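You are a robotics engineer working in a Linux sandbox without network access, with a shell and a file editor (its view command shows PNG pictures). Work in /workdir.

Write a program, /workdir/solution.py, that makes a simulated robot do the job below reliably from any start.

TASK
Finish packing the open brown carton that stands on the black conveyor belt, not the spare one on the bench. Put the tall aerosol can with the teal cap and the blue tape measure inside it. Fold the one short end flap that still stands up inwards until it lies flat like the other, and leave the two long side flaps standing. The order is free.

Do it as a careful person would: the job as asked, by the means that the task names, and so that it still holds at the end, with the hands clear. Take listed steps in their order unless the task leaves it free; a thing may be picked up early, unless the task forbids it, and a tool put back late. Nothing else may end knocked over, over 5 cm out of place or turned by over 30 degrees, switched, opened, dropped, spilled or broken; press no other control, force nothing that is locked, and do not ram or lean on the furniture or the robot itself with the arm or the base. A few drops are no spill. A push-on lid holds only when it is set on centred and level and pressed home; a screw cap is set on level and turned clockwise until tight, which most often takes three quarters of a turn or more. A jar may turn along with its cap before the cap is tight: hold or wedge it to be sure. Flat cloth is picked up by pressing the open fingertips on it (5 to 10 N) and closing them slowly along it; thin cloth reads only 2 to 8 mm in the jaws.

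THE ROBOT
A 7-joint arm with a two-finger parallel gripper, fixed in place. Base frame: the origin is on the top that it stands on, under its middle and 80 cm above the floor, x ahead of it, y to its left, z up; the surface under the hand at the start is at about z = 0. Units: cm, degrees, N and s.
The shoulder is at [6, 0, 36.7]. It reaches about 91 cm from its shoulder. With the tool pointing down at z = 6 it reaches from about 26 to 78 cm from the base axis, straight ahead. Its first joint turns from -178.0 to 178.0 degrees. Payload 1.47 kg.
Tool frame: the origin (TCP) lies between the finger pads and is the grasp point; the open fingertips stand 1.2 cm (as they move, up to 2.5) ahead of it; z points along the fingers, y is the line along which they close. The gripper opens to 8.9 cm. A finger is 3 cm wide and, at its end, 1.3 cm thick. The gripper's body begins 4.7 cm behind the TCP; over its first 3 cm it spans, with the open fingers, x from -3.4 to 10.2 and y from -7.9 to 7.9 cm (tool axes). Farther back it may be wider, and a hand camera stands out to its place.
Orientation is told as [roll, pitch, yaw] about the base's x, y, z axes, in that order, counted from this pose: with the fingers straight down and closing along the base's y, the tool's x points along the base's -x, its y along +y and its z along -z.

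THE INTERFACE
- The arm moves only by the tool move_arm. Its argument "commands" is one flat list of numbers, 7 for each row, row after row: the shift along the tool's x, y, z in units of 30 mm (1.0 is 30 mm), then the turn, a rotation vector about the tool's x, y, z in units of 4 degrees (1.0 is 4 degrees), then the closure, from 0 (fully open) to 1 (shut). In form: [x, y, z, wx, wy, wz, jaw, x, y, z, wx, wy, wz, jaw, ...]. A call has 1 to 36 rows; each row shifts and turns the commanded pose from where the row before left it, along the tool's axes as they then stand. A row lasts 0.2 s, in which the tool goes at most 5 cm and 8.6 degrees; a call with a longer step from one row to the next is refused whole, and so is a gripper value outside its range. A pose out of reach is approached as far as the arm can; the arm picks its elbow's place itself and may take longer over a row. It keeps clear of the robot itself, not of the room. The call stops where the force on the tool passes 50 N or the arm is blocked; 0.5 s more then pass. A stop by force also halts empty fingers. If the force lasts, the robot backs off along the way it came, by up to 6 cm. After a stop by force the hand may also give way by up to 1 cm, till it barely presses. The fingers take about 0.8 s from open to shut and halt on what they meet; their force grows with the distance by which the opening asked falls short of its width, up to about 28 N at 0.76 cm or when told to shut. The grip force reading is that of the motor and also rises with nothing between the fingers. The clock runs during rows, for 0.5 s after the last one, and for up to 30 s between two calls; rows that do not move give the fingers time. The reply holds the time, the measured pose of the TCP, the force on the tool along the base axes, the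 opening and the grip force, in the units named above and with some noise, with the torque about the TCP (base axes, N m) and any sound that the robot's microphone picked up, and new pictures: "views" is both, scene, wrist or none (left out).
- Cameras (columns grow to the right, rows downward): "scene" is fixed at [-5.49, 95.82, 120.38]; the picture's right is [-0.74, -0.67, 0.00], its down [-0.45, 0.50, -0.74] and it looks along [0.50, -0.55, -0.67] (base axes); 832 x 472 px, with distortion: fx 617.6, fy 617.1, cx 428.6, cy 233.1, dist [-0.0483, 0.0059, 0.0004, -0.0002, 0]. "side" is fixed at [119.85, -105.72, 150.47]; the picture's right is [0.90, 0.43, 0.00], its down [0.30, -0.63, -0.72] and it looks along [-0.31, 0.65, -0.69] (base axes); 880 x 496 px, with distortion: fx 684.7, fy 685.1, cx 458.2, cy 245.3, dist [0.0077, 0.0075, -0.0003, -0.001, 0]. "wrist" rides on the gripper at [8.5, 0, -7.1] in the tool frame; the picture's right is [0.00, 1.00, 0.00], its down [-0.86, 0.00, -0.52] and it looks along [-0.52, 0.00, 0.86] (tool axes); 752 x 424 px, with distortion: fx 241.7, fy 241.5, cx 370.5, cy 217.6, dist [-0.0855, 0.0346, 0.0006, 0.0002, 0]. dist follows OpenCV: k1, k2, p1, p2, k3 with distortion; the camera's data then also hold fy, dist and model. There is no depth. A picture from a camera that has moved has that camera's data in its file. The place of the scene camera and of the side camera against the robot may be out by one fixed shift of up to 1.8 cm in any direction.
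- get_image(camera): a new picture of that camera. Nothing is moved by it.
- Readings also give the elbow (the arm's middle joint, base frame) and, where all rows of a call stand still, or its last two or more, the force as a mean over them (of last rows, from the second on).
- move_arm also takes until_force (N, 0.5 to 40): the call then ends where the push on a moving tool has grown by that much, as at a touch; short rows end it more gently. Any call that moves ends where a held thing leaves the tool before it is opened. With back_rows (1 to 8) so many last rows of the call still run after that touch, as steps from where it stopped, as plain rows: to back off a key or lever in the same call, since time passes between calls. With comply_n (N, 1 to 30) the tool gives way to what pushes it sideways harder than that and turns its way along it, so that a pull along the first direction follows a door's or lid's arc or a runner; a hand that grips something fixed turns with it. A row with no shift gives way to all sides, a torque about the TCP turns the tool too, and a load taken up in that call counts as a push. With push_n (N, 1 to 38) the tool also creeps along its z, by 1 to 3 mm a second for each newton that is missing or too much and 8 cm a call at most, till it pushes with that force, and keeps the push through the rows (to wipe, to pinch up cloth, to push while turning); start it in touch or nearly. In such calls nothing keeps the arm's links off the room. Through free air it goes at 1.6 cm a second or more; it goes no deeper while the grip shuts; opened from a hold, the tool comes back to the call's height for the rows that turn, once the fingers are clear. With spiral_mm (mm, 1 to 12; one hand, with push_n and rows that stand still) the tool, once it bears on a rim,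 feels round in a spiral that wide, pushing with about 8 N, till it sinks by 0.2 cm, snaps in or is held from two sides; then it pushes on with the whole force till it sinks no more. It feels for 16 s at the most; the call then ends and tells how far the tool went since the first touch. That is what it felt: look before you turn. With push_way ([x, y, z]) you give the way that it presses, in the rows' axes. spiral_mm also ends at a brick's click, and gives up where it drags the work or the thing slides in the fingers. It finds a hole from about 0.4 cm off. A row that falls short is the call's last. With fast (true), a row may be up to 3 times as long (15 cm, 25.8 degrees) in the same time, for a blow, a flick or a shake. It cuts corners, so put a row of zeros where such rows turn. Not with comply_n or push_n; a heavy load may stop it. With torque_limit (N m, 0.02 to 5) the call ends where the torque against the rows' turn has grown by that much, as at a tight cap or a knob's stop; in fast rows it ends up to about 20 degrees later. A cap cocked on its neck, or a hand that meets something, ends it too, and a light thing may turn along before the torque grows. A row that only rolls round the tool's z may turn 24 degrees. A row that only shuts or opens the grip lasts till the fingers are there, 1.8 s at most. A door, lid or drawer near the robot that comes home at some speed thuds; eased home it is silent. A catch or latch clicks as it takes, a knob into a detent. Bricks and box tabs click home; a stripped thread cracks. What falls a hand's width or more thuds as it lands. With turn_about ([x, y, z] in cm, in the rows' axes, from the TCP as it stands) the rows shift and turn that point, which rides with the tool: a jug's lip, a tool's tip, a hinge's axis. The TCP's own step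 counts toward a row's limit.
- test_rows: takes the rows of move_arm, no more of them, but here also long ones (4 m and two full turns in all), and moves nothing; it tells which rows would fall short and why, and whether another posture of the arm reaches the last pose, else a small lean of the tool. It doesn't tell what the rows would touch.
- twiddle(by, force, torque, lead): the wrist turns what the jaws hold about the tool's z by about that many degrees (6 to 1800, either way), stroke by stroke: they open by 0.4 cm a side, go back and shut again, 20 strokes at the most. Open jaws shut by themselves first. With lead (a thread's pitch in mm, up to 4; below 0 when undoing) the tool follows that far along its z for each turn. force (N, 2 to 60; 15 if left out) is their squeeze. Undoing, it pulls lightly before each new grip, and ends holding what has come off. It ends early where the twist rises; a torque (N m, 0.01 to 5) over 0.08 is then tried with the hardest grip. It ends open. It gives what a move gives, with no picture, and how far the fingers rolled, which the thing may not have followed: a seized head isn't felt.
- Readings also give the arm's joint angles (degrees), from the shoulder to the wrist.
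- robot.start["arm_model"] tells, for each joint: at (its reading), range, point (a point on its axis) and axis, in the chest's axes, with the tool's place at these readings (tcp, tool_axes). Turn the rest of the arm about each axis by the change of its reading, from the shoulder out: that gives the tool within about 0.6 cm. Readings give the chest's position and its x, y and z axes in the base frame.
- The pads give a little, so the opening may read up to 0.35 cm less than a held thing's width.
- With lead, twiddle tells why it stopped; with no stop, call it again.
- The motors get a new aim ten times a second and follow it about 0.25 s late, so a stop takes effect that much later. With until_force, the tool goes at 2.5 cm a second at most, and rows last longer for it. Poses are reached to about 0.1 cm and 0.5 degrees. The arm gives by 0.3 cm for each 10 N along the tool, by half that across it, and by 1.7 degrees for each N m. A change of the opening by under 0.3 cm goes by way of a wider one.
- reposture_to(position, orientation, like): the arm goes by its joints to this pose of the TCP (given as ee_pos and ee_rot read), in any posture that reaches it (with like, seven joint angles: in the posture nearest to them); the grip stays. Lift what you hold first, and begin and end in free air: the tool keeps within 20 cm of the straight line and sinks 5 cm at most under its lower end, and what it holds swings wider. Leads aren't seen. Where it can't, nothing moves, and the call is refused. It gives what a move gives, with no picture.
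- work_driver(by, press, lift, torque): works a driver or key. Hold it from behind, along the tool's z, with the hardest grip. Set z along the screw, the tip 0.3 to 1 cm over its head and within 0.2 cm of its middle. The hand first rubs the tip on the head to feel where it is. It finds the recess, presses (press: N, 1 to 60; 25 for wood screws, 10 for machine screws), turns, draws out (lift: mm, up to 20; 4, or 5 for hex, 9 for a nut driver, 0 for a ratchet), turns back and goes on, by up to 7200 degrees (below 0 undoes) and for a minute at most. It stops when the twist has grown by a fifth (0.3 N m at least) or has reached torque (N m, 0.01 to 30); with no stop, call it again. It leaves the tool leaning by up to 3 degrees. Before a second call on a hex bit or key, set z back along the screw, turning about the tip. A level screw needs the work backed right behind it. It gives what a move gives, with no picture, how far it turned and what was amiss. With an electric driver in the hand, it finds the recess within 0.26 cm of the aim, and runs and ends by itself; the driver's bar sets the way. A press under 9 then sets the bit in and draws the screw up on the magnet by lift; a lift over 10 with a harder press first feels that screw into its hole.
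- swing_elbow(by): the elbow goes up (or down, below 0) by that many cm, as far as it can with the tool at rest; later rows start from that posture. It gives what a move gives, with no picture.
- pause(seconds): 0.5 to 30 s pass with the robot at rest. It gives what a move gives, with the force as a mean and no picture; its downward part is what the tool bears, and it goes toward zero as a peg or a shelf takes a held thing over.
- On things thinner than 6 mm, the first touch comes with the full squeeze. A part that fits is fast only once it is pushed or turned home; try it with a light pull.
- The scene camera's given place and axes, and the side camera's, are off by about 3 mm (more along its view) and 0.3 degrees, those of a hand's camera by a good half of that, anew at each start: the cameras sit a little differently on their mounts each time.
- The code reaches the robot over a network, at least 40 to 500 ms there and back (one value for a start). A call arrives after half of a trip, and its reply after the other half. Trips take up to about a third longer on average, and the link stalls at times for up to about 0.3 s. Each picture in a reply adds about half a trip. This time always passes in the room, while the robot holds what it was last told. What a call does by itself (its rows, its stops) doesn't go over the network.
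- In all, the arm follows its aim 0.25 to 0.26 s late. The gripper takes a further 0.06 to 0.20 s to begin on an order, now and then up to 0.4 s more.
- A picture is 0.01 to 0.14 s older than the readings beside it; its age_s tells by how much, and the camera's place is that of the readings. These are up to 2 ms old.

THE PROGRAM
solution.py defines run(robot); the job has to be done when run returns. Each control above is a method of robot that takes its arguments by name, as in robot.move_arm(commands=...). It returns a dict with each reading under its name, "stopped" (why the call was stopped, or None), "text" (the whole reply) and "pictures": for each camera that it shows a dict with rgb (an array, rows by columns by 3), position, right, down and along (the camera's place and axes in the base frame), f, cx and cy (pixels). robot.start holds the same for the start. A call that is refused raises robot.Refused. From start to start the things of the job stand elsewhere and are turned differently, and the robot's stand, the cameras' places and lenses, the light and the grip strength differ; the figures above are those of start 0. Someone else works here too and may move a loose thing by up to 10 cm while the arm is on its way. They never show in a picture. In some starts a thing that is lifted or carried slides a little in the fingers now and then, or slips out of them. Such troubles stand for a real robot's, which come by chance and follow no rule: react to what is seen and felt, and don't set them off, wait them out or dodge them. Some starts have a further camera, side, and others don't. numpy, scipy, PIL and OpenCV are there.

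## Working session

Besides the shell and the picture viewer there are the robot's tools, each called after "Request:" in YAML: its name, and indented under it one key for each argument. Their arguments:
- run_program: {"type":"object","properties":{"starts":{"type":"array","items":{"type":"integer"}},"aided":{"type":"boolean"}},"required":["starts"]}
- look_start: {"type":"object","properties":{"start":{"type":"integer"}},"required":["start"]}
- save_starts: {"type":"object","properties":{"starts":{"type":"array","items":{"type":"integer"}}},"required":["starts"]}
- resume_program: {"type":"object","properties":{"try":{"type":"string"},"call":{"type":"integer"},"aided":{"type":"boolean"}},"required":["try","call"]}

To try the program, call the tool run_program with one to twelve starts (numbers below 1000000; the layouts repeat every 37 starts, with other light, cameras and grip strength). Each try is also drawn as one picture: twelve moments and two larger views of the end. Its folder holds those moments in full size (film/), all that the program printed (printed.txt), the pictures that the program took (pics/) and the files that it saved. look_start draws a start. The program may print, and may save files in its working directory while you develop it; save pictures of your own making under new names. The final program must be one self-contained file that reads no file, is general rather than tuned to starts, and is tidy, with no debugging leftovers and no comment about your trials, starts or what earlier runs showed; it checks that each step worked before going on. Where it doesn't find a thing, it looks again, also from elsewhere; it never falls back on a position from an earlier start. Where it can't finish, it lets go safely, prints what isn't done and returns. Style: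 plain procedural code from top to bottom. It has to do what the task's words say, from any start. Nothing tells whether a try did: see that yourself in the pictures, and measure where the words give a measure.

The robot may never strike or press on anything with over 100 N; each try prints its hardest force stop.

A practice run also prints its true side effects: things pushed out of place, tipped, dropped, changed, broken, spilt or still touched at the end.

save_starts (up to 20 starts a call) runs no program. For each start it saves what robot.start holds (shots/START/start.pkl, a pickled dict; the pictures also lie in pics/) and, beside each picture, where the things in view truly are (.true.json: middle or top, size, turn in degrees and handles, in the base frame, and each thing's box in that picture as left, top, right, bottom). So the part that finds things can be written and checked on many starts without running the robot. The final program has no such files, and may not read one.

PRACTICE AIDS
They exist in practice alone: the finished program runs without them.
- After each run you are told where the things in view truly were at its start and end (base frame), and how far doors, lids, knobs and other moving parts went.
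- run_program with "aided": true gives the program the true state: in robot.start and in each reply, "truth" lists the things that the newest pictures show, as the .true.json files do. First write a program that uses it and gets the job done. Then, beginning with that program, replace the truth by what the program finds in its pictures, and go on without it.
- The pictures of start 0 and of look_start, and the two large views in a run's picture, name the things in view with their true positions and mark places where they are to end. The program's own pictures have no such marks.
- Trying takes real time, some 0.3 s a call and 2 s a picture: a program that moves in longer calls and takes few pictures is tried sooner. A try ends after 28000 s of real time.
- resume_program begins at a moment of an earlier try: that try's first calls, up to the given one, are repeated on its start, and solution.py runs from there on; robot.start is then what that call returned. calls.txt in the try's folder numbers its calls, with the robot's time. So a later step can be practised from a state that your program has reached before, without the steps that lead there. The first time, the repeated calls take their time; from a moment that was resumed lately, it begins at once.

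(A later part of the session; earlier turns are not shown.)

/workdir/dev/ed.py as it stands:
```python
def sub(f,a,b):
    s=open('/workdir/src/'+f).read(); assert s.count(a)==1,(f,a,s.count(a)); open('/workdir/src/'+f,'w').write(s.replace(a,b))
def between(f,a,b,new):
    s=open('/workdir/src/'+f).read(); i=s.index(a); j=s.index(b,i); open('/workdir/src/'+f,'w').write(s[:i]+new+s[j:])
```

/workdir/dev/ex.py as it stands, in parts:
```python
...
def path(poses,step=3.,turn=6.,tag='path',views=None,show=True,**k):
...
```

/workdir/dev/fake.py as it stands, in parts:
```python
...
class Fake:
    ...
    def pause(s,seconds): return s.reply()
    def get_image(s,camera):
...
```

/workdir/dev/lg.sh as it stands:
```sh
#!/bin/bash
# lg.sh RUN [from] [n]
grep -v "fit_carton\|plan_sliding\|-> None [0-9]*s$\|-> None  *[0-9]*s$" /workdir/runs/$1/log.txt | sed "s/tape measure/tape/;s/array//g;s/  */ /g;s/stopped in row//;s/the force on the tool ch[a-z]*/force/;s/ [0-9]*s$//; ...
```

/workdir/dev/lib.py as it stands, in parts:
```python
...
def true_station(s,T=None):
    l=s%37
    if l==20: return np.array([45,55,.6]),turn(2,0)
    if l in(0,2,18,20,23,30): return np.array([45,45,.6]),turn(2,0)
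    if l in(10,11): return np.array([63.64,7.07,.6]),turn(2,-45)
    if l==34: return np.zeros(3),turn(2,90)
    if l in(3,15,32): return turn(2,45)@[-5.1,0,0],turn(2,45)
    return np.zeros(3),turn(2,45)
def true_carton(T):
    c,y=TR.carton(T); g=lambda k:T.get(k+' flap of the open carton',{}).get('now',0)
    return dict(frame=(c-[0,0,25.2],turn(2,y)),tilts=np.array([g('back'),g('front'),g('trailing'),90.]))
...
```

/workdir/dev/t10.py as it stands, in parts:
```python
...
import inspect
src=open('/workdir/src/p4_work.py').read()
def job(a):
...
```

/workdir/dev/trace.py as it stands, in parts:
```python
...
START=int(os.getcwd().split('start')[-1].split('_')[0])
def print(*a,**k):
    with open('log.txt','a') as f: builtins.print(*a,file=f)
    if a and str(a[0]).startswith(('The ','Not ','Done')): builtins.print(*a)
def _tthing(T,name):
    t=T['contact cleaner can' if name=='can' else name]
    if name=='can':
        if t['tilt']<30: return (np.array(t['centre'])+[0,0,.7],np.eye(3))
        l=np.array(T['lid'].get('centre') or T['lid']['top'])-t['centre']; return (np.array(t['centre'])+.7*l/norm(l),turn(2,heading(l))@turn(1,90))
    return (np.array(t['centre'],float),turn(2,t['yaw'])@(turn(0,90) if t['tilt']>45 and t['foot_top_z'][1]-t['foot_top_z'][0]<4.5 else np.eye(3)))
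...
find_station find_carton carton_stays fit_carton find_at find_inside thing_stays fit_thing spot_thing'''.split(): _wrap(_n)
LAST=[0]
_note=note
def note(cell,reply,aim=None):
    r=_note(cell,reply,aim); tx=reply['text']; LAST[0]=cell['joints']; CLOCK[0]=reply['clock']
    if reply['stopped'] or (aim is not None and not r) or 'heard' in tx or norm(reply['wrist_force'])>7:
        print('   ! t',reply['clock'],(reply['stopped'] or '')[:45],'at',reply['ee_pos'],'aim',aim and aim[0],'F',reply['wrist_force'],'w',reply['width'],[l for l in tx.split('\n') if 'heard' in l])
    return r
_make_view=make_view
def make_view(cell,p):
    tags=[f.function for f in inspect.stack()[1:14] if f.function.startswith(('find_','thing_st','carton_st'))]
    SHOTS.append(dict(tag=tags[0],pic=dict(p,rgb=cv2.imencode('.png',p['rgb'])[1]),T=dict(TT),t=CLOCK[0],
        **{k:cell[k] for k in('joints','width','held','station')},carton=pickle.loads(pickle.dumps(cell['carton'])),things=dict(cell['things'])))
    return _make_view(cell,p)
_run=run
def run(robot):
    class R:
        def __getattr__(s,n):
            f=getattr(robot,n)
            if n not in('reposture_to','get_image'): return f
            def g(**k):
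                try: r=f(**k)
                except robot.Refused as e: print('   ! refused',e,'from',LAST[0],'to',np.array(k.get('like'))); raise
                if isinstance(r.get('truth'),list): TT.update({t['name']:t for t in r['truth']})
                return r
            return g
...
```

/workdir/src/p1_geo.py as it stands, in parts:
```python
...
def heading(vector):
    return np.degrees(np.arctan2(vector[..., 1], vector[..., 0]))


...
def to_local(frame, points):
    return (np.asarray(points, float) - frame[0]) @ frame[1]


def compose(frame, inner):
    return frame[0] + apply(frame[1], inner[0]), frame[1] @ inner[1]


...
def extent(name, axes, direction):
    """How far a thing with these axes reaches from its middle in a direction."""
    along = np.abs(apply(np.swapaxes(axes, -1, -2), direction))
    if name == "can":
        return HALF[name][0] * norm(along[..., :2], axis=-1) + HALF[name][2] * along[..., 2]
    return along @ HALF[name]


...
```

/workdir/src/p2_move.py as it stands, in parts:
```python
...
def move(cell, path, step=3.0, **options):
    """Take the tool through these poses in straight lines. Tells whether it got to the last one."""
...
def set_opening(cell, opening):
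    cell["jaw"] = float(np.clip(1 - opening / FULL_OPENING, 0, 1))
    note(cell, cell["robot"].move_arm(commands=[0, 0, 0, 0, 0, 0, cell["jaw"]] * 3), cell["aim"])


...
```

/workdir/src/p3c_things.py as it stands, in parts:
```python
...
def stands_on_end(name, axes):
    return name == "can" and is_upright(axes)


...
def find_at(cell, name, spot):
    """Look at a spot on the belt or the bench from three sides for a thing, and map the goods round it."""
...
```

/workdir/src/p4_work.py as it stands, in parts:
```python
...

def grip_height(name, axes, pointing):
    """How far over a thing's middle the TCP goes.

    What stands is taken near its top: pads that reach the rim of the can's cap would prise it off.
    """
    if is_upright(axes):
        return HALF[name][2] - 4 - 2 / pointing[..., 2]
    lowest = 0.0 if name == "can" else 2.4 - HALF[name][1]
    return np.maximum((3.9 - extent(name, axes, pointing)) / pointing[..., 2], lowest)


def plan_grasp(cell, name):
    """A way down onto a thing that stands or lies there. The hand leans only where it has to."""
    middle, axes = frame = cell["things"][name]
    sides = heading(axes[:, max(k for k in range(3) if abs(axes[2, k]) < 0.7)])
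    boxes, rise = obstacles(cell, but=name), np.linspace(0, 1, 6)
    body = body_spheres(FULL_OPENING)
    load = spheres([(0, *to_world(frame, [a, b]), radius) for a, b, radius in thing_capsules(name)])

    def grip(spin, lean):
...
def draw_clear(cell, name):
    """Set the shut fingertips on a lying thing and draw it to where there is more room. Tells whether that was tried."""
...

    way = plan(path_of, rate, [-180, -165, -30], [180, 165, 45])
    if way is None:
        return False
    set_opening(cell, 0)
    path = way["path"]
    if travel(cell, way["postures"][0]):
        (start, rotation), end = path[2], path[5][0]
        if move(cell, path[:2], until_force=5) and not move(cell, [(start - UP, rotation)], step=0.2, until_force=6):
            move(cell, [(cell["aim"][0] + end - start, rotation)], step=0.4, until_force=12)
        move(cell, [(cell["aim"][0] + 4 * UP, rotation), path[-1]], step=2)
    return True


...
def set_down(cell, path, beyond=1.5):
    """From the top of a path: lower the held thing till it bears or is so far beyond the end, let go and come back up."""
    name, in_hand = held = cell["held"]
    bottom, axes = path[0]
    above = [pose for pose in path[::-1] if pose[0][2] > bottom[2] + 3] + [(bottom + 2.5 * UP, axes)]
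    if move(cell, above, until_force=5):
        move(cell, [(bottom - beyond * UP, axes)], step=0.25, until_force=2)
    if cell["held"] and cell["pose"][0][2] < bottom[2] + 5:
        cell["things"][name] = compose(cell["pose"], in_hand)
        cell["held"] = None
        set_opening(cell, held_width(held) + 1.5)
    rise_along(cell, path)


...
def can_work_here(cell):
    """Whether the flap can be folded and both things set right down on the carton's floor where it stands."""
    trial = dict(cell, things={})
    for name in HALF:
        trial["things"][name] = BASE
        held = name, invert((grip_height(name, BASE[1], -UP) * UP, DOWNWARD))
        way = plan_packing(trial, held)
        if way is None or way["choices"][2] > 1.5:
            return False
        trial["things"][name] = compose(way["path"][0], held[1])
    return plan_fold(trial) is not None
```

```bash
cd /workdir; cat > dev/x3.py <<'E'
exec(open('/workdir/dev/lib.py').read())
exec(compile(open('/workdir/dev/trace.py').read(),'trace.py','exec'))
def run(robot):
    T={}
    def read():
        for c in('scene','wrist'): T.update({t['name']:t for t in robot.get_image(camera=c)['truth']})
    read(); N='can' if START==70 else 'tape measure'
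    cell=dict(robot=robot,jaw=0.,held=None,station=true_station(START),carton=true_carton(T),things={},free=np.zeros(GRID_SIZE,bool)); note(cell,robot.start)
    spot=np.array([60.5,-28,0]) if START==70 else np.array([71,-8,0.])
    for k in range(2):
        set_opening(cell,8.9); find_at(cell,N,spot); read(); a=_tthing(T,N)
        r=draw_clear(cell,N); robot.pause(seconds=2); read(); b=_tthing(T,N); spot=b[0]
        builtins.print(r,a[0],b[0]-a[0],heading(a[1][:,2]),heading(b[1][:,2]),cell['pose'][0]-a[0])
E
cp dev/x3.py solution.py; awk '$2>500 && $2<508' runs/013_start70/calls.txt
```

```text
224 500.4 s move_arm
225 503.3 s move_arm
226 505.0 s move_arm
227 507.2 s reposture_to
```

Request:
resume_program:
  try: "013_start37"
  call: 90
  aided: true

```text
start 37: the program ran to its end; ended at 294 s after 53 calls; force stops 0; side effects: carton was pushed out of place; picture: runs/026_start37/film.png
truly, at the start (base frame, cm): contact cleaner can middle [85.4, -20.8, 8.1], turned -102.0 degrees; tape measure middle [73.2, -10.1, 3.3], turned 178.0 degrees; trailing flap of the open carton middle [72.6, 28.8, 31.5], turned to 3.0 degrees (shut 90.0, open 0.0); leading flap of the spare carton middle [19.2, 52.0, 30.9], turned to 6.0 degrees (shut 90.0, open 0.0)
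truly, at the end (base frame, cm): contact cleaner can middle [85.4, -20.8, 8.1], turned -102.0 degrees; tape measure middle [71.7, -9.8, 1.6], turned -173.0 degrees; trailing flap of the open carton middle [50.0, 30.5, 31.5], turned to 3.0 degrees (shut 90.0, open 0.0); lid middle [85.4, -20.8, 15.3], turned -102.0 degrees; light bulb box middle [66.0, -1.4, 5.9], turned 8.0 degrees; box of wood screws middle [79.0, -0.9, 2.6], turned 3.0 degrees; light bulb box middle [56.0, -0.9, 5.9], turned -6.0 degrees; box of wood screws middle [65.0, 8.6, 2.6], turned 2.0 degrees; box of wood screws middle [79.0, 8.6, 2.6], turned -4.0 degrees; start button middle [91.5, 5.5, 6.6], slid to -0.0 (shut 0.0, open 0.5); light bulb box middle [52.0, 9.1, 5.9], turned 4.0 degrees; small wax polish tin middle [45.0, -0.9, 3.6], turned 10.0 degrees; stop button middle [97.0, 5.5, 6.6], slid to -0.0 (shut 0.0, open 0.5); main switch middle [92.0, 14.0, 7.2], turned to 90.0 degrees (shut 0.0, open 90.0); reset button middle [102.5, 5.5, 6.6], slid to -0.0 (shut 0.0, open 0.5); small enamel tin middle [41.0, 9.1, 3.6], turned -15.0 degrees
truly, parts that move: trailing flap of the open carton turns from 90 (shut) to 0 (open) degrees: 3 at the start, 3 to 3 on the way, 3 at the end; leading flap of the spare carton turns from 90 (shut) to 0 (open) degrees: 6 at the start, 6 to 6 on the way, 6 at the end; start button slides from 0 (shut) to 5 (open) mm: -0 at the start, -0 to -0 on the way, -0 at the end; main switch turns from 0 (shut) to 90 (open) degrees: 90 at the start, 90 to 90 on the way, 90 at the end; stop button slides from 0 (shut) to 5 (open) mm: -0 at the start, -0 to -0 on the way, -0 at the end; front flap of the open carton turns from 90 (shut) to 0 (open) degrees: -2.3 at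 the start, -2.3 to -2.3 on the way, -2.3 at the end; reset button slides from 0 (shut) to 5 (open) mm: -0 at the start, -0 to -0 on the way, -0 at the end; air valve turns from 0 (shut) to 90 (open) degrees: 90 at the start, 90 to 90 on the way, 90 at the end
True [70.7 -8.3  1.6] [ 0.9 -1.5  0. ] 93.0 97.00000000000001 [ 3.2 -5.1 24. ]
True [71.6 -9.8  1.6] [0.1 0.  0. ] 97.00000000000001 97.00000000000001 [-0.7 -6.1 24. ]
```

```bash
cd /workdir/dev; python - <<'E'
from ed import *
sub('p4_work.py','''        if move(cell, path[:2], until_force=5) and not move(cell, [(start - UP, rotation)], step=0.2, until_force=6):
            move(cell, [(cell["aim"][0] + end - start, rotation)], step=0.4, until_force=12)
''','''        if move(cell, path[:2], until_force=5) and not move(cell, [(start - UP, rotation)], step=0.25, until_force=3):
            move(cell, [(cell["aim"][0] + end - start, rotation)], step=0.3, push_n=8)
''')
E
cd ..; cat runs/026_start37/log.txt | grep "!" | cut -c1-170
```

```text
   ! t 225.3 stopped in row 25: the force on the tool chan at [70.68, -8.09, 5.64] aim [70.7 -8.2  4.6] F [-0.6, -1.7, 1.4] w 0.03 []
   ! t 283.4 stopped in row 24: the force on the tool chan at [71.79, -9.77, 5.68] aim [71.8 -9.8  4.6] F [0.8, -0.3, 1.2] w 0.0 []
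```

Request:
resume_program:
  try: "013_start37"
  call: 90
  aided: true

```text
start 37: the program ran to its end; ended at 296 s after 52 calls; force stops 0; side effects: carton was pushed out of place; picture: runs/027_start37/film.png
truly, at the start (base frame, cm): contact cleaner can middle [85.4, -20.8, 8.1], turned -102.0 degrees; tape measure middle [73.2, -10.1, 3.3], turned 178.0 degrees; trailing flap of the open carton middle [72.6, 28.8, 31.5], turned to 3.0 degrees (shut 90.0, open 0.0); leading flap of the spare carton middle [19.2, 52.0, 30.9], turned to 6.0 degrees (shut 90.0, open 0.0)
truly, at the end (base frame, cm): contact cleaner can middle [85.4, -20.8, 8.1], turned -102.0 degrees; tape measure middle [68.3, -16.1, 1.6], turned -176.0 degrees; trailing flap of the open carton middle [50.0, 30.5, 31.5], turned to 3.0 degrees (shut 90.0, open 0.0); lid middle [85.4, -20.8, 15.3], turned -102.0 degrees; light bulb box middle [66.0, -1.4, 5.9], turned 8.0 degrees; light bulb box middle [56.0, -0.9, 5.9], turned -6.0 degrees; box of wood screws middle [79.0, -0.9, 2.6], turned 3.0 degrees; box of wood screws middle [65.0, 8.6, 2.6], turned 2.0 degrees; small wax polish tin middle [45.0, -0.9, 3.6], turned 10.0 degrees; box of wood screws middle [79.0, 8.6, 2.6], turned -4.0 degrees; light bulb box middle [52.0, 9.1, 5.9], turned 4.0 degrees; start button middle [91.5, 5.5, 6.6], slid to -0.0 (shut 0.0, open 0.5); stop button middle [97.0, 5.5, 6.6], slid to -0.0 (shut 0.0, open 0.5); craft glue bottle middle [33.0, -0.9, 8.8], turned 5.0 degrees; main switch middle [92.0, 14.0, 7.2], turned to 90.0 degrees (shut 0.0, open 90.0); small enamel tin middle [41.0, 9.1, 3.6], turned -15.0 degrees
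truly, parts that move: trailing flap of the open carton turns from 90 (shut) to 0 (open) degrees: 3 at the start, 3 to 3 on the way, 3 at the end; leading flap of the spare carton turns from 90 (shut) to 0 (open) degrees: 6 at the start, 6 to 6 on the way, 6 at the end; start button slides from 0 (shut) to 5 (open) mm: -0 at the start, -0 to -0 on the way, -0 at the end; main switch turns from 0 (shut) to 90 (open) degrees: 90 at the start, 90 to 90 on the way, 90 at the end; stop button slides from 0 (shut) to 5 (open) mm: -0 at the start, -0 to -0 on the way, -0 at the end; front flap of the open carton turns from 90 (shut) to 0 (open) degrees: -2.3 at the start, -2.3 to -2.3 on the way, -2.3 at the end; reset button slides from 0 (shut) to 5 (open) mm: -0 at the start, -0 to -0 on the way, -0 at the end; air valve turns from 0 (shut) to 90 (open) degrees: 90 at the start, 90 to 90 on the way, 90 at the end
True [70.7 -8.3  1.6] [ 2.5 -5.1  0. ] 93.0 94.00000000000001 [ 2.4 -5.4 23.5]
True [ 73.2 -13.4   1.6] [-4.9 -2.7  0. ] 94.00000000000001 94.00000000000001 [-5.3 -2.8 23.2]
```

Request:
resume_program:
  try: "013_start70"
  call: 226
  aided: true

```text
start 70: the program ran to its end; ended at 653 s after 55 calls; force stops 0; side effects: carton was pushed out of place; picture: runs/028_start70/film.png
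truly, at the start (base frame, cm): contact cleaner can middle [66.8, -19.9, 7.5], turned 88.0 degrees; tape measure middle [41.5, -50.8, 2.7], turned 68.0 degrees; trailing flap of the open carton middle [56.7, 51.5, 30.9], turned to 3.0 degrees (shut 90.0, open 0.0); leading flap of the open carton middle [35.8, 30.5, 25.2], turned to 89.9 degrees (shut 90.0, open 0.0); back flap of the open carton middle [52.9, 30.6, 31.4], turned to -3.0 degrees (shut 90.0, open 0.0); front flap of the open carton middle [35.8, 47.6, 31.4], turned to -2.0 degrees (shut 90.0, open 0.0); arm tip roller middle [50.3, 50.3, 49.5], turned to -0.0 degrees (shut 0.0, open 360.0)
truly, at the end (base frame, cm): contact cleaner can middle [62.9, -26.6, 7.5], turned 112.0 degrees; tape measure middle [37.1, 27.4, 4.1], turned 178.0 degrees; trailing flap of the open carton middle [54.3, 38.2, 30.0], turned to -32.6 degrees (shut 90.0, open 0.0); lid middle [62.9, -26.6, 14.7], turned 112.0 degrees; light bulb box middle [49.1, -19.4, 5.3], turned 53.0 degrees; back flap of the open carton middle [49.9, 12.7, 30.3], turned to -35.6 degrees (shut 90.0, open 0.0); box of wood screws middle [58.0, -9.9, 2.0], turned 48.0 degrees; light bulb box middle [41.7, -26.2, 5.3], turned 39.0 degrees; start button middle [60.8, 4.9, 6.0], slid to -0.0 (shut 0.0, open 0.5); box of wood screws middle [51.3, -3.2, 2.0], turned 41.0 degrees; stop button middle [64.7, 8.8, 6.0], slid to -0.0 (shut 0.0, open 0.5); box of wood screws middle [41.4, -13.1, 2.0], turned 47.0 degrees
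truly, parts that move: trailing flap of the open carton turns from 90 (shut) to 0 (open) degrees: 3 at the start, -32.6 to 3 on the way, -32.6 at the end; leading flap of the open carton turns from 90 (shut) to 0 (open) degrees: 89.9 at the start, 89.3 to 89.9 on the way, 89.3 at the end; back flap of the open carton turns from 90 (shut) to 0 (open) degrees: -3 at the start, -35.6 to 1.2 on the way, -35.6 at the end; front flap of the open carton turns from 90 (shut) to 0 (open) degrees: -2 at the start, -2 to -1.7 on the way, -1.7 at the end; arm tip roller turns from 0 (shut) to 360 (open) degrees: -0 at the start, -0 to -0 on the way, -0 at the end; main switch turns from 0 (shut) to 90 (open) degrees: 90 at the start, 90 to 90 on the way, 90 at the end; start button slides from 0 (shut) to 5 (open) mm: -0 at the start, -0 to -0 on the way, -0 at the end; air valve turns from 0 (shut) to 90 (open) degrees: 90 at the start, 90 to 90 on the way, 90 at the end
True [ 62.9 -26.7   8.2] [0. 0. 0.] 0.0 0.0 [ 1.5  5.4 31.1]
True [ 62.9 -26.7   8.2] [0.  0.1 0. ] 0.0 0.0 [ 1.8  6.  31. ]
```

```bash
cd /workdir; python - <<'E'
s=open('dev/trace.py').read()
s=s.replace("if n not in('reposture_to','get_image'): return f","if n not in('reposture_to','get_image','pause'): return f")
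s=s.replace("                if isinstance(r.get('truth'),list)","                if n=='pause': FM[:]=[r['wrist_force'],r['moment']]\n                if isinstance(r.get('truth'),list)")
s=s.replace("    return _make_view(cell,p)","""    if cell['held'] and TT and 'age_s' in p and tags[0]=='carton_stays':
        try:
            n=cell['held'][0]; b=compose(cell['pose'],cell['held'][1]); t=TT['contact cleaner can' if n=='can' else n]
            c=np.array(t['centre'])-(0 if n!='can' else -.7*b[1][:,2])
            print('   held',n[:3],'off',to_local(cell['pose'],c)-cell['held'][1][0],'tilt',t['tilt'],'%.0f'%np.degrees(np.arccos(b[1][2,2].clip(-1,1))),'r',(c-cell['pose'][0])[:2],'FM',*FM)
        except Exception as e: print(e)
    return _make_view(cell,p)""")
s=s.replace("LAST=[0]","LAST=[0]; FM=[]")
open('dev/trace.py','w').write(s)
E
cp dev/loader.py solution.py
```

```text
(no output)
```

Request:
run_program:
  starts: [37,38,39,41,60,62,67,70,71]
  aided: true

```text
start 37: the program ran to its end; ended at 539 s after 229 calls; force stops 0; side effects: none; picture: runs/029_start37/film.png
truly, at the start (base frame, cm): contact cleaner can middle [85.4, -20.8, 8.1], turned -102.0 degrees; tape measure middle [73.2, -10.1, 3.3], turned 178.0 degrees; trailing flap of the open carton middle [72.6, 28.8, 31.5], turned to 3.0 degrees (shut 90.0, open 0.0); leading flap of the spare carton middle [19.2, 52.0, 30.9], turned to 6.0 degrees (shut 90.0, open 0.0)
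truly, at the end (base frame, cm): contact cleaner can middle [77.4, 42.3, 9.5], turned -77.0 degrees; open carton top [81.2, 43.9, 1.4], turned 60.0 degrees; trailing flap of the open carton middle [75.1, 33.4, 25.8], turned to 89.6 degrees (shut 90.0, open 0.0); back flap of the open carton middle [70.8, 49.9, 32.0], turned to -1.7 degrees (shut 90.0, open 0.0); front flap of the open carton middle [91.6, 37.8, 32.0], turned to -2.0 degrees (shut 90.0, open 0.0); lid middle [77.4, 42.3, 16.7], turned -77.0 degrees; leading flap of the open carton middle [87.2, 54.3, 25.8], turned to 89.3 degrees (shut 90.0, open 0.0)
truly, parts that move: trailing flap of the open carton turns from 90 (shut) to 0 (open) degrees: 3 at the start, 3 to 94.4 on the way, 89.6 at the end; leading flap of the spare carton turns from 90 (shut) to 0 (open) degrees: 6 at the start, 6 to 6 on the way, 6 at the end; back flap of the open carton turns from 90 (shut) to 0 (open) degrees: -3 at the start, -5.2 to -1.7 on the way, -1.7 at the end; front flap of the open carton turns from 90 (shut) to 0 (open) degrees: -2 at the start, -2 to -2 on the way, -2 at the end; start button slides from 0 (shut) to 5 (open) mm: -0 at the start, -0 to -0 on the way, -0 at the end; stop button slides from 0 (shut) to 5 (open) mm: -0 at the start, -0 to -0 on the way, -0 at the end; main switch turns from 0 (shut) to 90 (open) degrees: 90 at the start, 90 to 90 on the way, 90 at the end; reset button slides from 0 (shut) to 5 (open) mm: -0 at the start, -0 to -0 on the way, -0 at the end
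Done: both things are packed and the flap lies flat.

start 38: the program ran to its end; ended at 336 s after 174 calls; force stops 0; side effects: none; picture: runs/029_start38/film.png
truly, at the start (base frame, cm): contact cleaner can middle [48.6, -45.8, 7.5], turned -129.0 degrees; tape measure middle [40.1, -52.8, 2.7], turned -99.0 degrees; trailing flap of the open carton middle [17.0, 26.0, 30.9], turned to 3.0 degrees (shut 90.0, open 0.0); front flap of the open carton middle [36.8, 18.3, 31.4], turned to -2.0 degrees (shut 90.0, open 0.0); light bulb box middle [30.0, -20.2, 5.3], turned 49.0 degrees
truly, at the end (base frame, cm): contact cleaner can middle [32.0, 32.1, 8.9], turned 83.0 degrees; trailing flap of the open carton middle [22.3, 27.2, 25.1], turned to 90.0 degrees (shut 90.0, open 0.0); front flap of the open carton middle [36.8, 18.3, 31.4], turned to -2.0 degrees (shut 90.0, open 0.0); back flap of the open carton middle [31.3, 41.8, 31.4], turned to -3.0 degrees (shut 90.0, open 0.0); arm tip roller middle [50.3, 50.3, 49.5], turned to -0.0 degrees (shut 0.0, open 360.0); leading flap of the open carton middle [45.8, 32.7, 25.2], turned to 89.5 degrees (shut 90.0, open 0.0)
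truly, parts that move: trailing flap of the open carton turns from 90 (shut) to 0 (open) degrees: 3 at the start, 3 to 94.8 on the way, 90 at the end; front flap of the open carton turns from 90 (shut) to 0 (open) degrees: -2 at the start, -2 to -2 on the way, -2 at the end; leading flap of the open carton turns from 90 (shut) to 0 (open) degrees: 89.9 at the start, 89.5 to 89.9 on the way, 89.5 at the end; air valve turns from 0 (shut) to 90 (open) degrees: 90 at the start, 90 to 90 on the way, 90 at the end; stop button slides from 0 (shut) to 5 (open) mm: -0 at the start, -0 to -0 on the way, -0 at the end; main switch turns from 0 (shut) to 90 (open) degrees: 90 at the start, 90 to 90 on the way, 90 at the end; start button slides from 0 (shut) to 5 (open) mm: -0 at the start, -0 to -0 on the way, -0 at the end; reset button slides from 0 (shut) to 5 (open) mm: -0 at the start, -0 to -0 on the way, -0 at the end
Done: both things are packed and the flap lies flat.

start 39: the program ran to its end; ended at 552 s after 258 calls; force stops 0; side effects: none; picture: runs/029_start39/film.png
truly, at the start (base frame, cm): contact cleaner can middle [78.3, -20.4, 8.1], turned 176.0 degrees; tape measure middle [41.5, -10.7, 3.3], turned 154.0 degrees; trailing flap of the open carton middle [87.7, 31.8, 31.5], turned to 3.0 degrees (shut 90.0, open 0.0); back flap of the open carton middle [66.4, 31.4, 32.0], turned to -3.0 degrees (shut 90.0, open 0.0)
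truly, at the end (base frame, cm): contact cleaner can middle [76.7, 43.7, 9.5], turned -45.0 degrees; open carton top [72.7, 42.2, 1.4], turned 147.0 degrees; trailing flap of the open carton middle [82.9, 35.7, 25.8], turned to 89.6 degrees (shut 90.0, open 0.0); back flap of the open carton middle [66.3, 32.2, 32.0], turned to 0.1 degrees (shut 90.0, open 0.0); front flap of the open carton middle [79.2, 52.3, 32.0], turned to -2.0 degrees (shut 90.0, open 0.0); leading flap of the open carton middle [62.6, 48.7, 25.8], turned to 89.3 degrees (shut 90.0, open 0.0); lid middle [76.7, 43.7, 16.7], turned -45.0 degrees
truly, parts that move: trailing flap of the open carton turns from 90 (shut) to 0 (open) degrees: 3 at the start, 3 to 93.1 on the way, 89.6 at the end; back flap of the open carton turns from 90 (shut) to 0 (open) degrees: -3 at the start, -3 to 0.1 on the way, 0.1 at the end; start button slides from 0 (shut) to 5 (open) mm: -0 at the start, -0 to -0 on the way, -0 at the end; stop button slides from 0 (shut) to 5 (open) mm: -0 at the start, -0 to -0 on the way, -0 at the end; main switch turns from 0 (shut) to 90 (open) degrees: 90 at the start, 90 to 90 on the way, 90 at the end; reset button slides from 0 (shut) to 5 (open) mm: -0 at the start, -0 to -0 on the way, -0 at the end; air valve turns from 0 (shut) to 90 (open) degrees: 90 at the start, 90 to 90 on the way, 90 at the end; jog button slides from 0 (shut) to 5 (open) mm: -0 at the start, -0 to -0 on the way, -0 at the end
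Done: both things are packed and the flap lies flat.

start 41: the program ran to its end; ended at 501 s after 219 calls; force stops 0; side effects: none; picture: runs/029_start41/film.png
truly, at the start (base frame, cm): contact cleaner can middle [72.4, -20.1, 7.5], turned -32.0 degrees; tape measure middle [35.7, -50.0, 2.7], turned 161.0 degrees; trailing flap of the open carton middle [47.8, 53.5, 30.9], turned to 3.0 degrees (shut 90.0, open 0.0); front flap of the open carton middle [28.2, 45.3, 31.4], turned to -2.0 degrees (shut 90.0, open 0.0); arm tip roller middle [50.3, 50.3, 49.5], turned to -0.0 degrees (shut 0.0, open 360.0); leading flap of the open carton middle [31.7, 28.7, 25.2], turned to 89.9 degrees (shut 90.0, open 0.0); back flap of the open carton middle [48.5, 32.2, 31.4], turned to -3.0 degrees (shut 90.0, open 0.0)
truly, at the end (base frame, cm): contact cleaner can middle [44.3, 42.5, 8.9], turned 105.0 degrees; tape measure middle [37.0, 39.0, 4.1], turned -97.0 degrees; trailing flap of the open carton middle [44.9, 48.9, 25.2], turned to 89.8 degrees (shut 90.0, open 0.0); arm tip roller middle [50.3, 50.3, 49.5], turned to -0.0 degrees (shut 0.0, open 360.0); folding arm middle [62.7, 62.7, 58.6], turned to -0.0 degrees (shut 0.0, open 70.0); front flap of the open carton middle [28.3, 45.3, 31.4], turned to -2.0 degrees (shut 90.0, open 0.0); back flap of the open carton middle [48.6, 32.0, 31.3], turned to -4.8 degrees (shut 90.0, open 0.0); leading flap of the open carton middle [31.8, 28.6, 25.2], turned to 89.3 degrees (shut 90.0, open 0.0); lid middle [44.3, 42.5, 16.1], turned 105.0 degrees
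truly, parts that move: trailing flap of the open carton turns from 90 (shut) to 0 (open) degrees: 3 at the start, 3 to 92.9 on the way, 89.8 at the end; front flap of the open carton turns from 90 (shut) to 0 (open) degrees: -2 at the start, -2 to -2 on the way, -2 at the end; arm tip roller turns from 0 (shut) to 360 (open) degrees: -0 at the start, -0 to -0 on the way, -0 at the end; leading flap of the open carton turns from 90 (shut) to 0 (open) degrees: 89.9 at the start, 89.3 to 89.9 on the way, 89.3 at the end; back flap of the open carton turns from 90 (shut) to 0 (open) degrees: -3 at the start, -5.4 to -3 on the way, -4.8 at the end; folding arm turns from 0 (shut) to 70 (open) degrees: -0 at the start, -0 to -0 on the way, -0 at the end; air valve turns from 0 (shut) to 90 (open) degrees: 90 at the start, 90 to 90 on the way, 90 at the end; main switch turns from 0 (shut) to 90 (open) degrees: 90 at the start, 90 to 90 on the way, 90 at the end
Done: both things are packed and the flap lies flat.

start 60: the program ran to its end; ended at 491 s after 243 calls; force stops 0; side effects: none; picture: runs/029_start60/film.png
truly, at the start (base frame, cm): contact cleaner can middle [81.1, -20.2, 8.1], turned 173.0 degrees; tape measure middle [61.1, -14.6, 3.3], turned -51.0 degrees; trailing flap of the open carton middle [61.9, 55.7, 31.5], turned to 3.0 degrees (shut 90.0, open 0.0); leading flap of the spare carton middle [19.2, 52.0, 30.9], turned to 6.0 degrees (shut 90.0, open 0.0); front flap of the spare carton middle [2.0, 39.6, 31.3], turned to -6.0 degrees (shut 90.0, open 0.0)
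truly, at the end (base frame, cm): contact cleaner can middle [73.9, 47.9, 9.5], turned -56.0 degrees; open carton top [75.4, 45.3, 1.4], turned -37.0 degrees; tape measure middle [69.3, 41.0, 4.7], turned 166.0 degrees; trailing flap of the open carton middle [65.8, 52.6, 25.8], turned to 89.6 degrees (shut 90.0, open 0.0); front flap of the open carton middle [67.7, 35.1, 31.9], turned to -9.8 degrees (shut 90.0, open 0.0); back flap of the open carton middle [82.8, 55.0, 32.0], turned to -3.1 degrees (shut 90.0, open 0.0); leading flap of the open carton middle [85.0, 38.0, 25.8], turned to 89.3 degrees (shut 90.0, open 0.0); lid middle [73.9, 47.9, 16.7], turned -56.0 degrees
truly, parts that move: trailing flap of the open carton turns from 90 (shut) to 0 (open) degrees: 3 at the start, 3 to 94.3 on the way, 89.6 at the end; leading flap of the spare carton turns from 90 (shut) to 0 (open) degrees: 6 at the start, 6 to 6 on the way, 6 at the end; front flap of the spare carton turns from 90 (shut) to 0 (open) degrees: -6 at the start, -6 to -6 on the way, -6 at the end; front flap of the open carton turns from 90 (shut) to 0 (open) degrees: -2 at the start, -10.2 to -0 on the way, -9.8 at the end; leading flap of the open carton turns from 90 (shut) to 0 (open) degrees: 89.9 at the start, 89.3 to 90.1 on the way, 89.3 at the end; start button slides from 0 (shut) to 5 (open) mm: -0 at the start, -0 to -0 on the way, -0 at the end; stop button slides from 0 (shut) to 5 (open) mm: -0 at the start, -0 to -0 on the way, -0 at the end; main switch turns from 0 (shut) to 90 (open) degrees: 90 at the start, 90 to 90 on the way, 90 at the end
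Done: both things are packed and the flap lies flat.

start 62: the program ran to its end; ended at 504 s after 217 calls; force stops 0; side effects: none; picture: runs/029_start62/film.png
truly, at the start (base frame, cm): contact cleaner can middle [62.9, -28.4, 7.5], turned -6.0 degrees; tape measure middle [34.8, -50.4, 2.7], turned -114.0 degrees; trailing flap of the open carton middle [33.7, 62.2, 30.9], turned to 3.0 degrees (shut 90.0, open 0.0); front flap of the open carton middle [32.0, 41.0, 31.4], turned to -2.0 degrees (shut 90.0, open 0.0); arm tip roller middle [50.3, 50.3, 49.5], turned to -0.0 degrees (shut 0.0, open 360.0); leading flap of the open carton middle [48.4, 36.5, 25.2], turned to 89.9 degrees (shut 90.0, open 0.0); back flap of the open carton middle [53.0, 53.0, 31.4], turned to -3.0 degrees (shut 90.0, open 0.0); folding arm middle [62.7, 62.7, 58.6], turned to -0.0 degrees (shut 0.0, open 70.0)
truly, at the end (base frame, cm): open carton top [42.6, 47.0, 0.8], turned -60.0 degrees; tape measure middle [40.4, 45.6, 4.1], turned 0.0 degrees; trailing flap of the open carton middle [36.5, 57.4, 25.2], turned to 89.7 degrees (shut 90.0, open 0.0); arm tip roller middle [50.3, 50.3, 49.5], turned to -0.0 degrees (shut 0.0, open 360.0); folding arm middle [62.7, 62.7, 58.6], turned to -0.0 degrees (shut 0.0, open 70.0); front flap of the open carton middle [31.6, 40.6, 31.3], turned to -9.5 degrees (shut 90.0, open 0.0); back flap of the open carton middle [53.0, 53.2, 31.4], turned to -3.0 degrees (shut 90.0, open 0.0); leading flap of the open carton middle [48.7, 36.6, 25.2], turned to 89.3 degrees (shut 90.0, open 0.0); lid middle [39.5, 54.6, 16.1], turned -77.0 degrees
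truly, parts that move: trailing flap of the open carton turns from 90 (shut) to 0 (open) degrees: 3 at the start, 3 to 94.4 on the way, 89.7 at the end; front flap of the open carton turns from 90 (shut) to 0 (open) degrees: -2 at the start, -10.3 to -1.7 on the way, -9.5 at the end; arm tip roller turns from 0 (shut) to 360 (open) degrees: -0 at the start, -0 to -0 on the way, -0 at the end; leading flap of the open carton turns from 90 (shut) to 0 (open) degrees: 89.9 at the start, 89.3 to 89.9 on the way, 89.3 at the end; back flap of the open carton turns from 90 (shut) to 0 (open) degrees: -3 at the start, -3 to -3 on the way, -3 at the end; folding arm turns from 0 (shut) to 70 (open) degrees: -0 at the start, -0 to -0 on the way, -0 at the end; start button slides from 0 (shut) to 5 (open) mm: -0 at the start, -0 to -0 on the way, -0 at the end; stop button slides from 0 (shut) to 5 (open) mm: -0 at the start, -0 to -0 on the way, -0 at the end
Done: both things are packed and the flap lies flat.

start 67: the program ran to its end; ended at 505 s after 242 calls; force stops 0; side effects: none; picture: runs/029_start67/film.png
truly, at the start (base frame, cm): contact cleaner can middle [85.5, -16.3, 8.1], turned -158.0 degrees; tape measure middle [54.4, -13.7, 3.3], turned -164.0 degrees; trailing flap of the open carton middle [70.1, 43.1, 31.5], turned to 3.0 degrees (shut 90.0, open 0.0); leading flap of the spare carton middle [19.2, 52.0, 30.9], turned to 6.0 degrees (shut 90.0, open 0.0); front flap of the spare carton middle [2.0, 39.6, 31.3], turned to -6.0 degrees (shut 90.0, open 0.0)
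truly, at the end (base frame, cm): contact cleaner can middle [79.5, 43.0, 9.5], turned 139.0 degrees; tape measure middle [85.3, 35.9, 4.7], turned 112.0 degrees; trailing flap of the open carton middle [74.9, 42.1, 25.8], turned to 89.5 degrees (shut 90.0, open 0.0); front flap of the open carton middle [83.6, 27.4, 32.0], turned to -2.3 degrees (shut 90.0, open 0.0); back flap of the open carton middle [89.6, 50.9, 32.0], turned to -3.0 degrees (shut 90.0, open 0.0); lid middle [79.5, 43.0, 16.7], turned 139.0 degrees; leading flap of the open carton middle [98.3, 36.1, 25.8], turned to 89.2 degrees (shut 90.0, open 0.0)
truly, parts that move: trailing flap of the open carton turns from 90 (shut) to 0 (open) degrees: 3 at the start, 2.4 to 94.4 on the way, 89.5 at the end; leading flap of the spare carton turns from 90 (shut) to 0 (open) degrees: 6 at the start, 6 to 6 on the way, 6 at the end; front flap of the spare carton turns from 90 (shut) to 0 (open) degrees: -6 at the start, -6 to -6 on the way, -6 at the end; front flap of the open carton turns from 90 (shut) to 0 (open) degrees: -2 at the start, -2.3 to -1.4 on the way, -2.3 at the end; back flap of the open carton turns from 90 (shut) to 0 (open) degrees: -3 at the start, -3 to -3 on the way, -3 at the end; leading flap of the open carton turns from 90 (shut) to 0 (open) degrees: 89.9 at the start, 89.2 to 89.9 on the way, 89.2 at the end; start button slides from 0 (shut) to 5 (open) mm: -0 at the start, -0 to -0 on the way, -0 at the end; stop button slides from 0 (shut) to 5 (open) mm: -0 at the start, -0 to -0 on the way, -0 at the end
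Done: both things are packed and the flap lies flat.

start 70: the program ran to its end; ended at 977 s after 476 calls; force stops 0; side effects: tape measure on the floor; picture: runs/029_start70/film.png
truly, at the start (base frame, cm): contact cleaner can middle [66.8, -19.9, 7.5], turned 88.0 degrees; tape measure middle [41.5, -50.8, 2.7], turned 68.0 degrees; trailing flap of the open carton middle [56.7, 51.5, 30.9], turned to 3.0 degrees (shut 90.0, open 0.0); leading flap of the open carton middle [35.8, 30.5, 25.2], turned to 89.9 degrees (shut 90.0, open 0.0); back flap of the open carton middle [52.9, 30.6, 31.4], turned to -3.0 degrees (shut 90.0, open 0.0); front flap of the open carton middle [35.8, 47.6, 31.4], turned to -2.0 degrees (shut 90.0, open 0.0); arm tip roller middle [50.3, 50.3, 49.5], turned to -0.0 degrees (shut 0.0, open 360.0)
truly, at the end (base frame, cm): contact cleaner can middle [48.1, 44.9, 8.9], turned 23.0 degrees; open carton top [44.5, 39.0, 0.8], turned -135.0 degrees; trailing flap of the open carton middle [53.1, 47.6, 25.2], turned to 89.7 degrees (shut 90.0, open 0.0); arm tip roller middle [50.3, 50.3, 49.5], turned to -0.0 degrees (shut 0.0, open 360.0); folding arm middle [62.7, 62.7, 58.6], turned to -0.0 degrees (shut 0.0, open 70.0); back flap of the open carton middle [52.8, 30.8, 31.4], turned to 1.5 degrees (shut 90.0, open 0.0); front flap of the open carton middle [36.0, 47.5, 31.4], turned to -2.0 degrees (shut 90.0, open 0.0); leading flap of the open carton middle [36.0, 30.5, 25.2], turned to 89.3 degrees (shut 90.0, open 0.0); lid middle [48.1, 44.9, 16.1], turned 23.0 degrees
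truly, parts that move: trailing flap of the open carton turns from 90 (shut) to 0 (open) degrees: 3 at the start, 3 to 94.2 on the way, 89.7 at the end; leading flap of the open carton turns from 90 (shut) to 0 (open) degrees: 89.9 at the start, 89.3 to 89.9 on the way, 89.3 at the end; back flap of the open carton turns from 90 (shut) to 0 (open) degrees: -3 at the start, -3 to 1.5 on the way, 1.5 at the end; front flap of the open carton turns from 90 (shut) to 0 (open) degrees: -2 at the start, -2 to -2 on the way, -2 at the end; arm tip roller turns from 0 (shut) to 360 (open) degrees: -0 at the start, -0 to -0 on the way, -0 at the end; main switch turns from 0 (shut) to 90 (open) degrees: 90 at the start, 90 to 90 on the way, 90 at the end; start button slides from 0 (shut) to 5 (open) mm: -0 at the start, -0 to -0 on the way, -0 at the end; air valve turns from 0 (shut) to 90 (open) degrees: 90 at the start, 90 to 90 on the way, 90 at the end
The tape measure slipped out of the fingers.
The can slipped out of the fingers.
Not done: the tape measure was not seen in the carton.

start 71: the program ran to its end; ended at 339 s after 173 calls; force stops 0; side effects: none; picture: runs/029_start71/film.png
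truly, at the start (base frame, cm): contact cleaner can middle [57.8, 20.8, 7.5], turned -71.0 degrees; tape measure middle [64.3, 11.2, 2.7], turned 10.0 degrees; trailing flap of the open carton middle [18.0, 51.5, 30.9], turned to 3.0 degrees (shut 90.0, open 0.0); lid middle [57.8, 20.8, 14.7], turned -71.0 degrees
truly, at the end (base frame, cm): contact cleaner can middle [4.6, 54.0, 8.9], turned 124.0 degrees; trailing flap of the open carton middle [12.5, 51.6, 25.1], turned to 90.1 degrees (shut 90.0, open 0.0); arm tip roller middle [0.0, 71.1, 49.5], turned to -0.0 degrees (shut 0.0, open 360.0); back flap of the open carton middle [0.2, 39.8, 31.4], turned to -3.0 degrees (shut 90.0, open 0.0); front flap of the open carton middle [0.8, 63.9, 31.4], turned to -2.0 degrees (shut 90.0, open 0.0); folding arm middle [0.0, 88.6, 58.6], turned to -0.0 degrees (shut 0.0, open 70.0); leading flap of the open carton middle [-11.6, 52.2, 25.2], turned to 89.5 degrees (shut 90.0, open 0.0); lid middle [4.6, 54.0, 16.1], turned 124.0 degrees
truly, parts that move: trailing flap of the open carton turns from 90 (shut) to 0 (open) degrees: 3 at the start, 3 to 93.2 on the way, 90.1 at the end; start button slides from 0 (shut) to 5 (open) mm: -0 at the start, -0 to -0 on the way, -0 at the end; main switch turns from 0 (shut) to 90 (open) degrees: 90 at the start, 90 to 90 on the way, 90 at the end; stop button slides from 0 (shut) to 5 (open) mm: -0 at the start, -0 to -0 on the way, -0 at the end; back flap of the open carton turns from 90 (shut) to 0 (open) degrees: -3 at the start, -3 to -3 on the way, -3 at the end; reset button slides from 0 (shut) to 5 (open) mm: -0 at the start, -0 to -0 on the way, -0 at the end; air valve turns from 0 (shut) to 90 (open) degrees: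 90 at the start, 90 to 90 on the way, 90 at the end; jog button slides from 0 (shut) to 5 (open) mm: -0 at the start, -0 to -0 on the way, -0 at the end
Done: both things are packed and the flap lies flat.
```

```bash
cd /workdir; dev/lg.sh 029_start70 1 900 | grep -v "fit_thing\|thing_stays\|plan_pack" | grep -B5 -A7 "slipped" | cut -c1-125; grep -H "held " runs/029*/log.txt | grep -v "thing left" | sed 's/runs.029_start//;s/.log.txt: *held//;s/  */ /g' | cut -c1-130; grep -h "slipped" runs/029*/log.txt
```

```text
120 can_work_here True
 151 spot_thing tape 41.0 -51.0 60.0 19.0 66.0 25.0 8.0 -18.0 71.0 30.0 26.0 -32.0 68.0 15.0 20.0 -9.0 84.0 41.0
 177 find_at tape True at 41.7 -50.8 2.8 up 0. 0. 1. err 0.2 -0. 0. -0
 177 plan_grasp tape cost -0.3 -12.7 0.1 0. 
 209 pick tape True
The tape slipped out of the fingers.
 ! t 215.4 the held thing left the tool; the commanded p at 60.04 -16.34 39.18 aim 60. -15. 39.7 F 0.1 2.5 0.4 w 0.0 hea
 215 travel False
 215 carton_stays False at 44.9 -11.4 -180 0.6 -1.5 4.3 err 0.3 2.1 0.5 1.3
 239 find_at tape False at 41.7 -50.8 2.8 up 0. 0. 1. err -23.6 -20.6 81.8 -47 WRONG REST
 255 spot_thing tape 
 255 find_inside tape False at 41.7 -50.8 2.8 up 0. 0. 1. err -23.6 -20.6 81.8 -47 WRONG REST
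 276 spot_thing tape 60.0 19.0 66.0 25.0 26.0 -32.0 7.0 -17.0 68.0 15.0 83.0 42.0
--
 658 find_at tape False at 41.7 -50.8 2.8 up 0. 0. 1. err -23.6 -20.6 81.8 -47 WRONG REST
658 pack tape False
 680 spot_thing can 67.0 -20.0 71.0 26.0 76.0 36.0 80.0 -9.0
 699 find_at can True at 66.8 -20. 8.2 up 0. 0. 1. err 0. -0.1 0. 0
 699 plan_grasp can cost 1.8 0.7 0. 0. 
The can slipped out of the fingers.
 ! t 735.4 14: the held thing left the to at 66.9 -19.96 27.43 aim 66.8 -20. 35. F 0.5 0.3 1.0 w 0.0 
 737 pick can False
 757 find_at can True at 66.6 -20. 8.2 up 0. 0. 1. err 0. -0.2 0. 0
 757 plan_grasp can cost 1.8 0.1 -0. 0. 
 788 pick can True
 held can off -0.2 -0.1 0.1 tilt 0 0 r 0.1 0.2 FM 0.3 -0.3 -3.4 -0.01 -0.03 0.0
 798 carton_stays True at 44.9 -11.4 -180 0.6 -1.5 4.3 err 0.3 2.1 0.5 1.3
37 tap off [0.2 0. 1.1] tilt 39 42 r [ 1.2 -0.4] FM [0.1, 0.8, -2.9] [-0.01, 0.05, 0.01]
37 can off [ 0.2 -0. 0. ] tilt 22 22 r [2.1 1.6] FM [0.1, -0.1, -3.5] [-0.08, 0.07, 0.01]
38 tap off [ 0. 0. -0.] tilt 14 14 r [-0.3 -0. ] FM [-0.1, -1.0, -2.6] [0.02, 0.01, 0.03]
38 can off [-0. 0.1 0. ] tilt 2 0 r [0.1 0.1] FM [0.4, 0.5, -3.9] [0.02, -0.01, 0.01]
39 tap off [-0.1 -0.1 0.3] tilt 4 1 r [0.1 0. ] FM [-0.4, -0.3, -2.8] [-0.03, -0.02, 0.0]
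39 can off [ 0.1 -0.1 0.1] tilt 19 19 r [1.6 1.5] FM [0.0, 0.0, -2.6] [-0.04, 0.03, 0.01]
41 tap off [-0. 0. 1.3] tilt 9 9 r [-0.2 -0.4] FM [0.1, 0.0, -3.0] [0.02, -0.04, -0.02]
41 can off [-0.2 0.2 -0. ] tilt 1 0 r [ 0.2 -0.1] FM [0.1, -0.8, -2.8] [0.03, 0.04, 0.01]
60 tap off [-0.1 -0.1 2.4] tilt 18 22 r [ 1. -0.7] FM [1.0, 0.4, -3.6] [0.04, 0.05, -0.01]
60 can off [-0.2 -0. 0.1] tilt 10 10 r [1.1 0.7] FM [-0.2, -0.5, -3.4] [-0.03, 0.05, -0.01]
62 tap off [-0.2 -0.1 0.1] tilt 11 12 r [-0.2 -0.5] FM [1.4, -1.1, -2.6] [-0.01, 0.0, 0.02]
62 can off [-0.1 -0. -0. ] tilt 2 2 r [-0.2 0.2] FM [0.3, 0.1, -3.3] [-0.03, -0.02, 0.01]
67 tap off [ 0.2 -0.1 0.1] tilt 19 20 r [0.3 0.4] FM [0.2, -1.0, -2.7] [-0.01, 0.01, -0.02]
67 can off [ 0.1 0. -0. ] tilt 5 5 r [0.2 0.5] FM [0.2, 0.5, -2.4] [-0.02, -0.01, -0.01]
70 can off [-0.2 -0.1 0.1] tilt 0 0 r [0.1 0.2] FM [0.3, -0.3, -3.4] [-0.01, -0.03, 0.0]
71 tap off [0.1 0. 0. ] tilt 23 23 r [0.6 0.1] FM [-0.3, -0.8, -2.5] [-0.01, 0.02, -0.01]
71 can off [0.5 0.2 3.2] tilt 7 6 r [-0.5 1. ] FM [-0.3, -0.3, -3.7] [-0.03, -0.05, 0.03]
The tape measure slipped out of the fingers.
The can slipped out of the fingers.
```

```bash
cd /workdir/dev; python - <<'E'
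from ed import *
between('p4_work.py','def grip_height','def plan_grasp','''def grip_height(name, axes, pointing):
    """How far over a thing's middle the TCP goes.

    The grip is as deep as the palm and the ground allow, but stays above the rim of the can's cap,
    where the fingertips would prise it off.
    """
    if stands_on_end(name, axes):
        return HALF[name][2] - 4 - 2 / pointing[..., 2]
    lowest = 0.0 if name == "can" else 2.4 - extent(name, axes, UP)
    return np.maximum((3.9 - extent(name, axes, pointing)) / pointing[..., 2], lowest)


''')
sub('p4_work.py','< bottom[2] + 5:','< bottom[2] + 6.5:')
sub('p4_work.py','41.5,','42.5,')
sub('p4_work.py','way["choices"][2] > 1.5:','way["choices"][2] > 2:')
E
```

```text
(no output)
```

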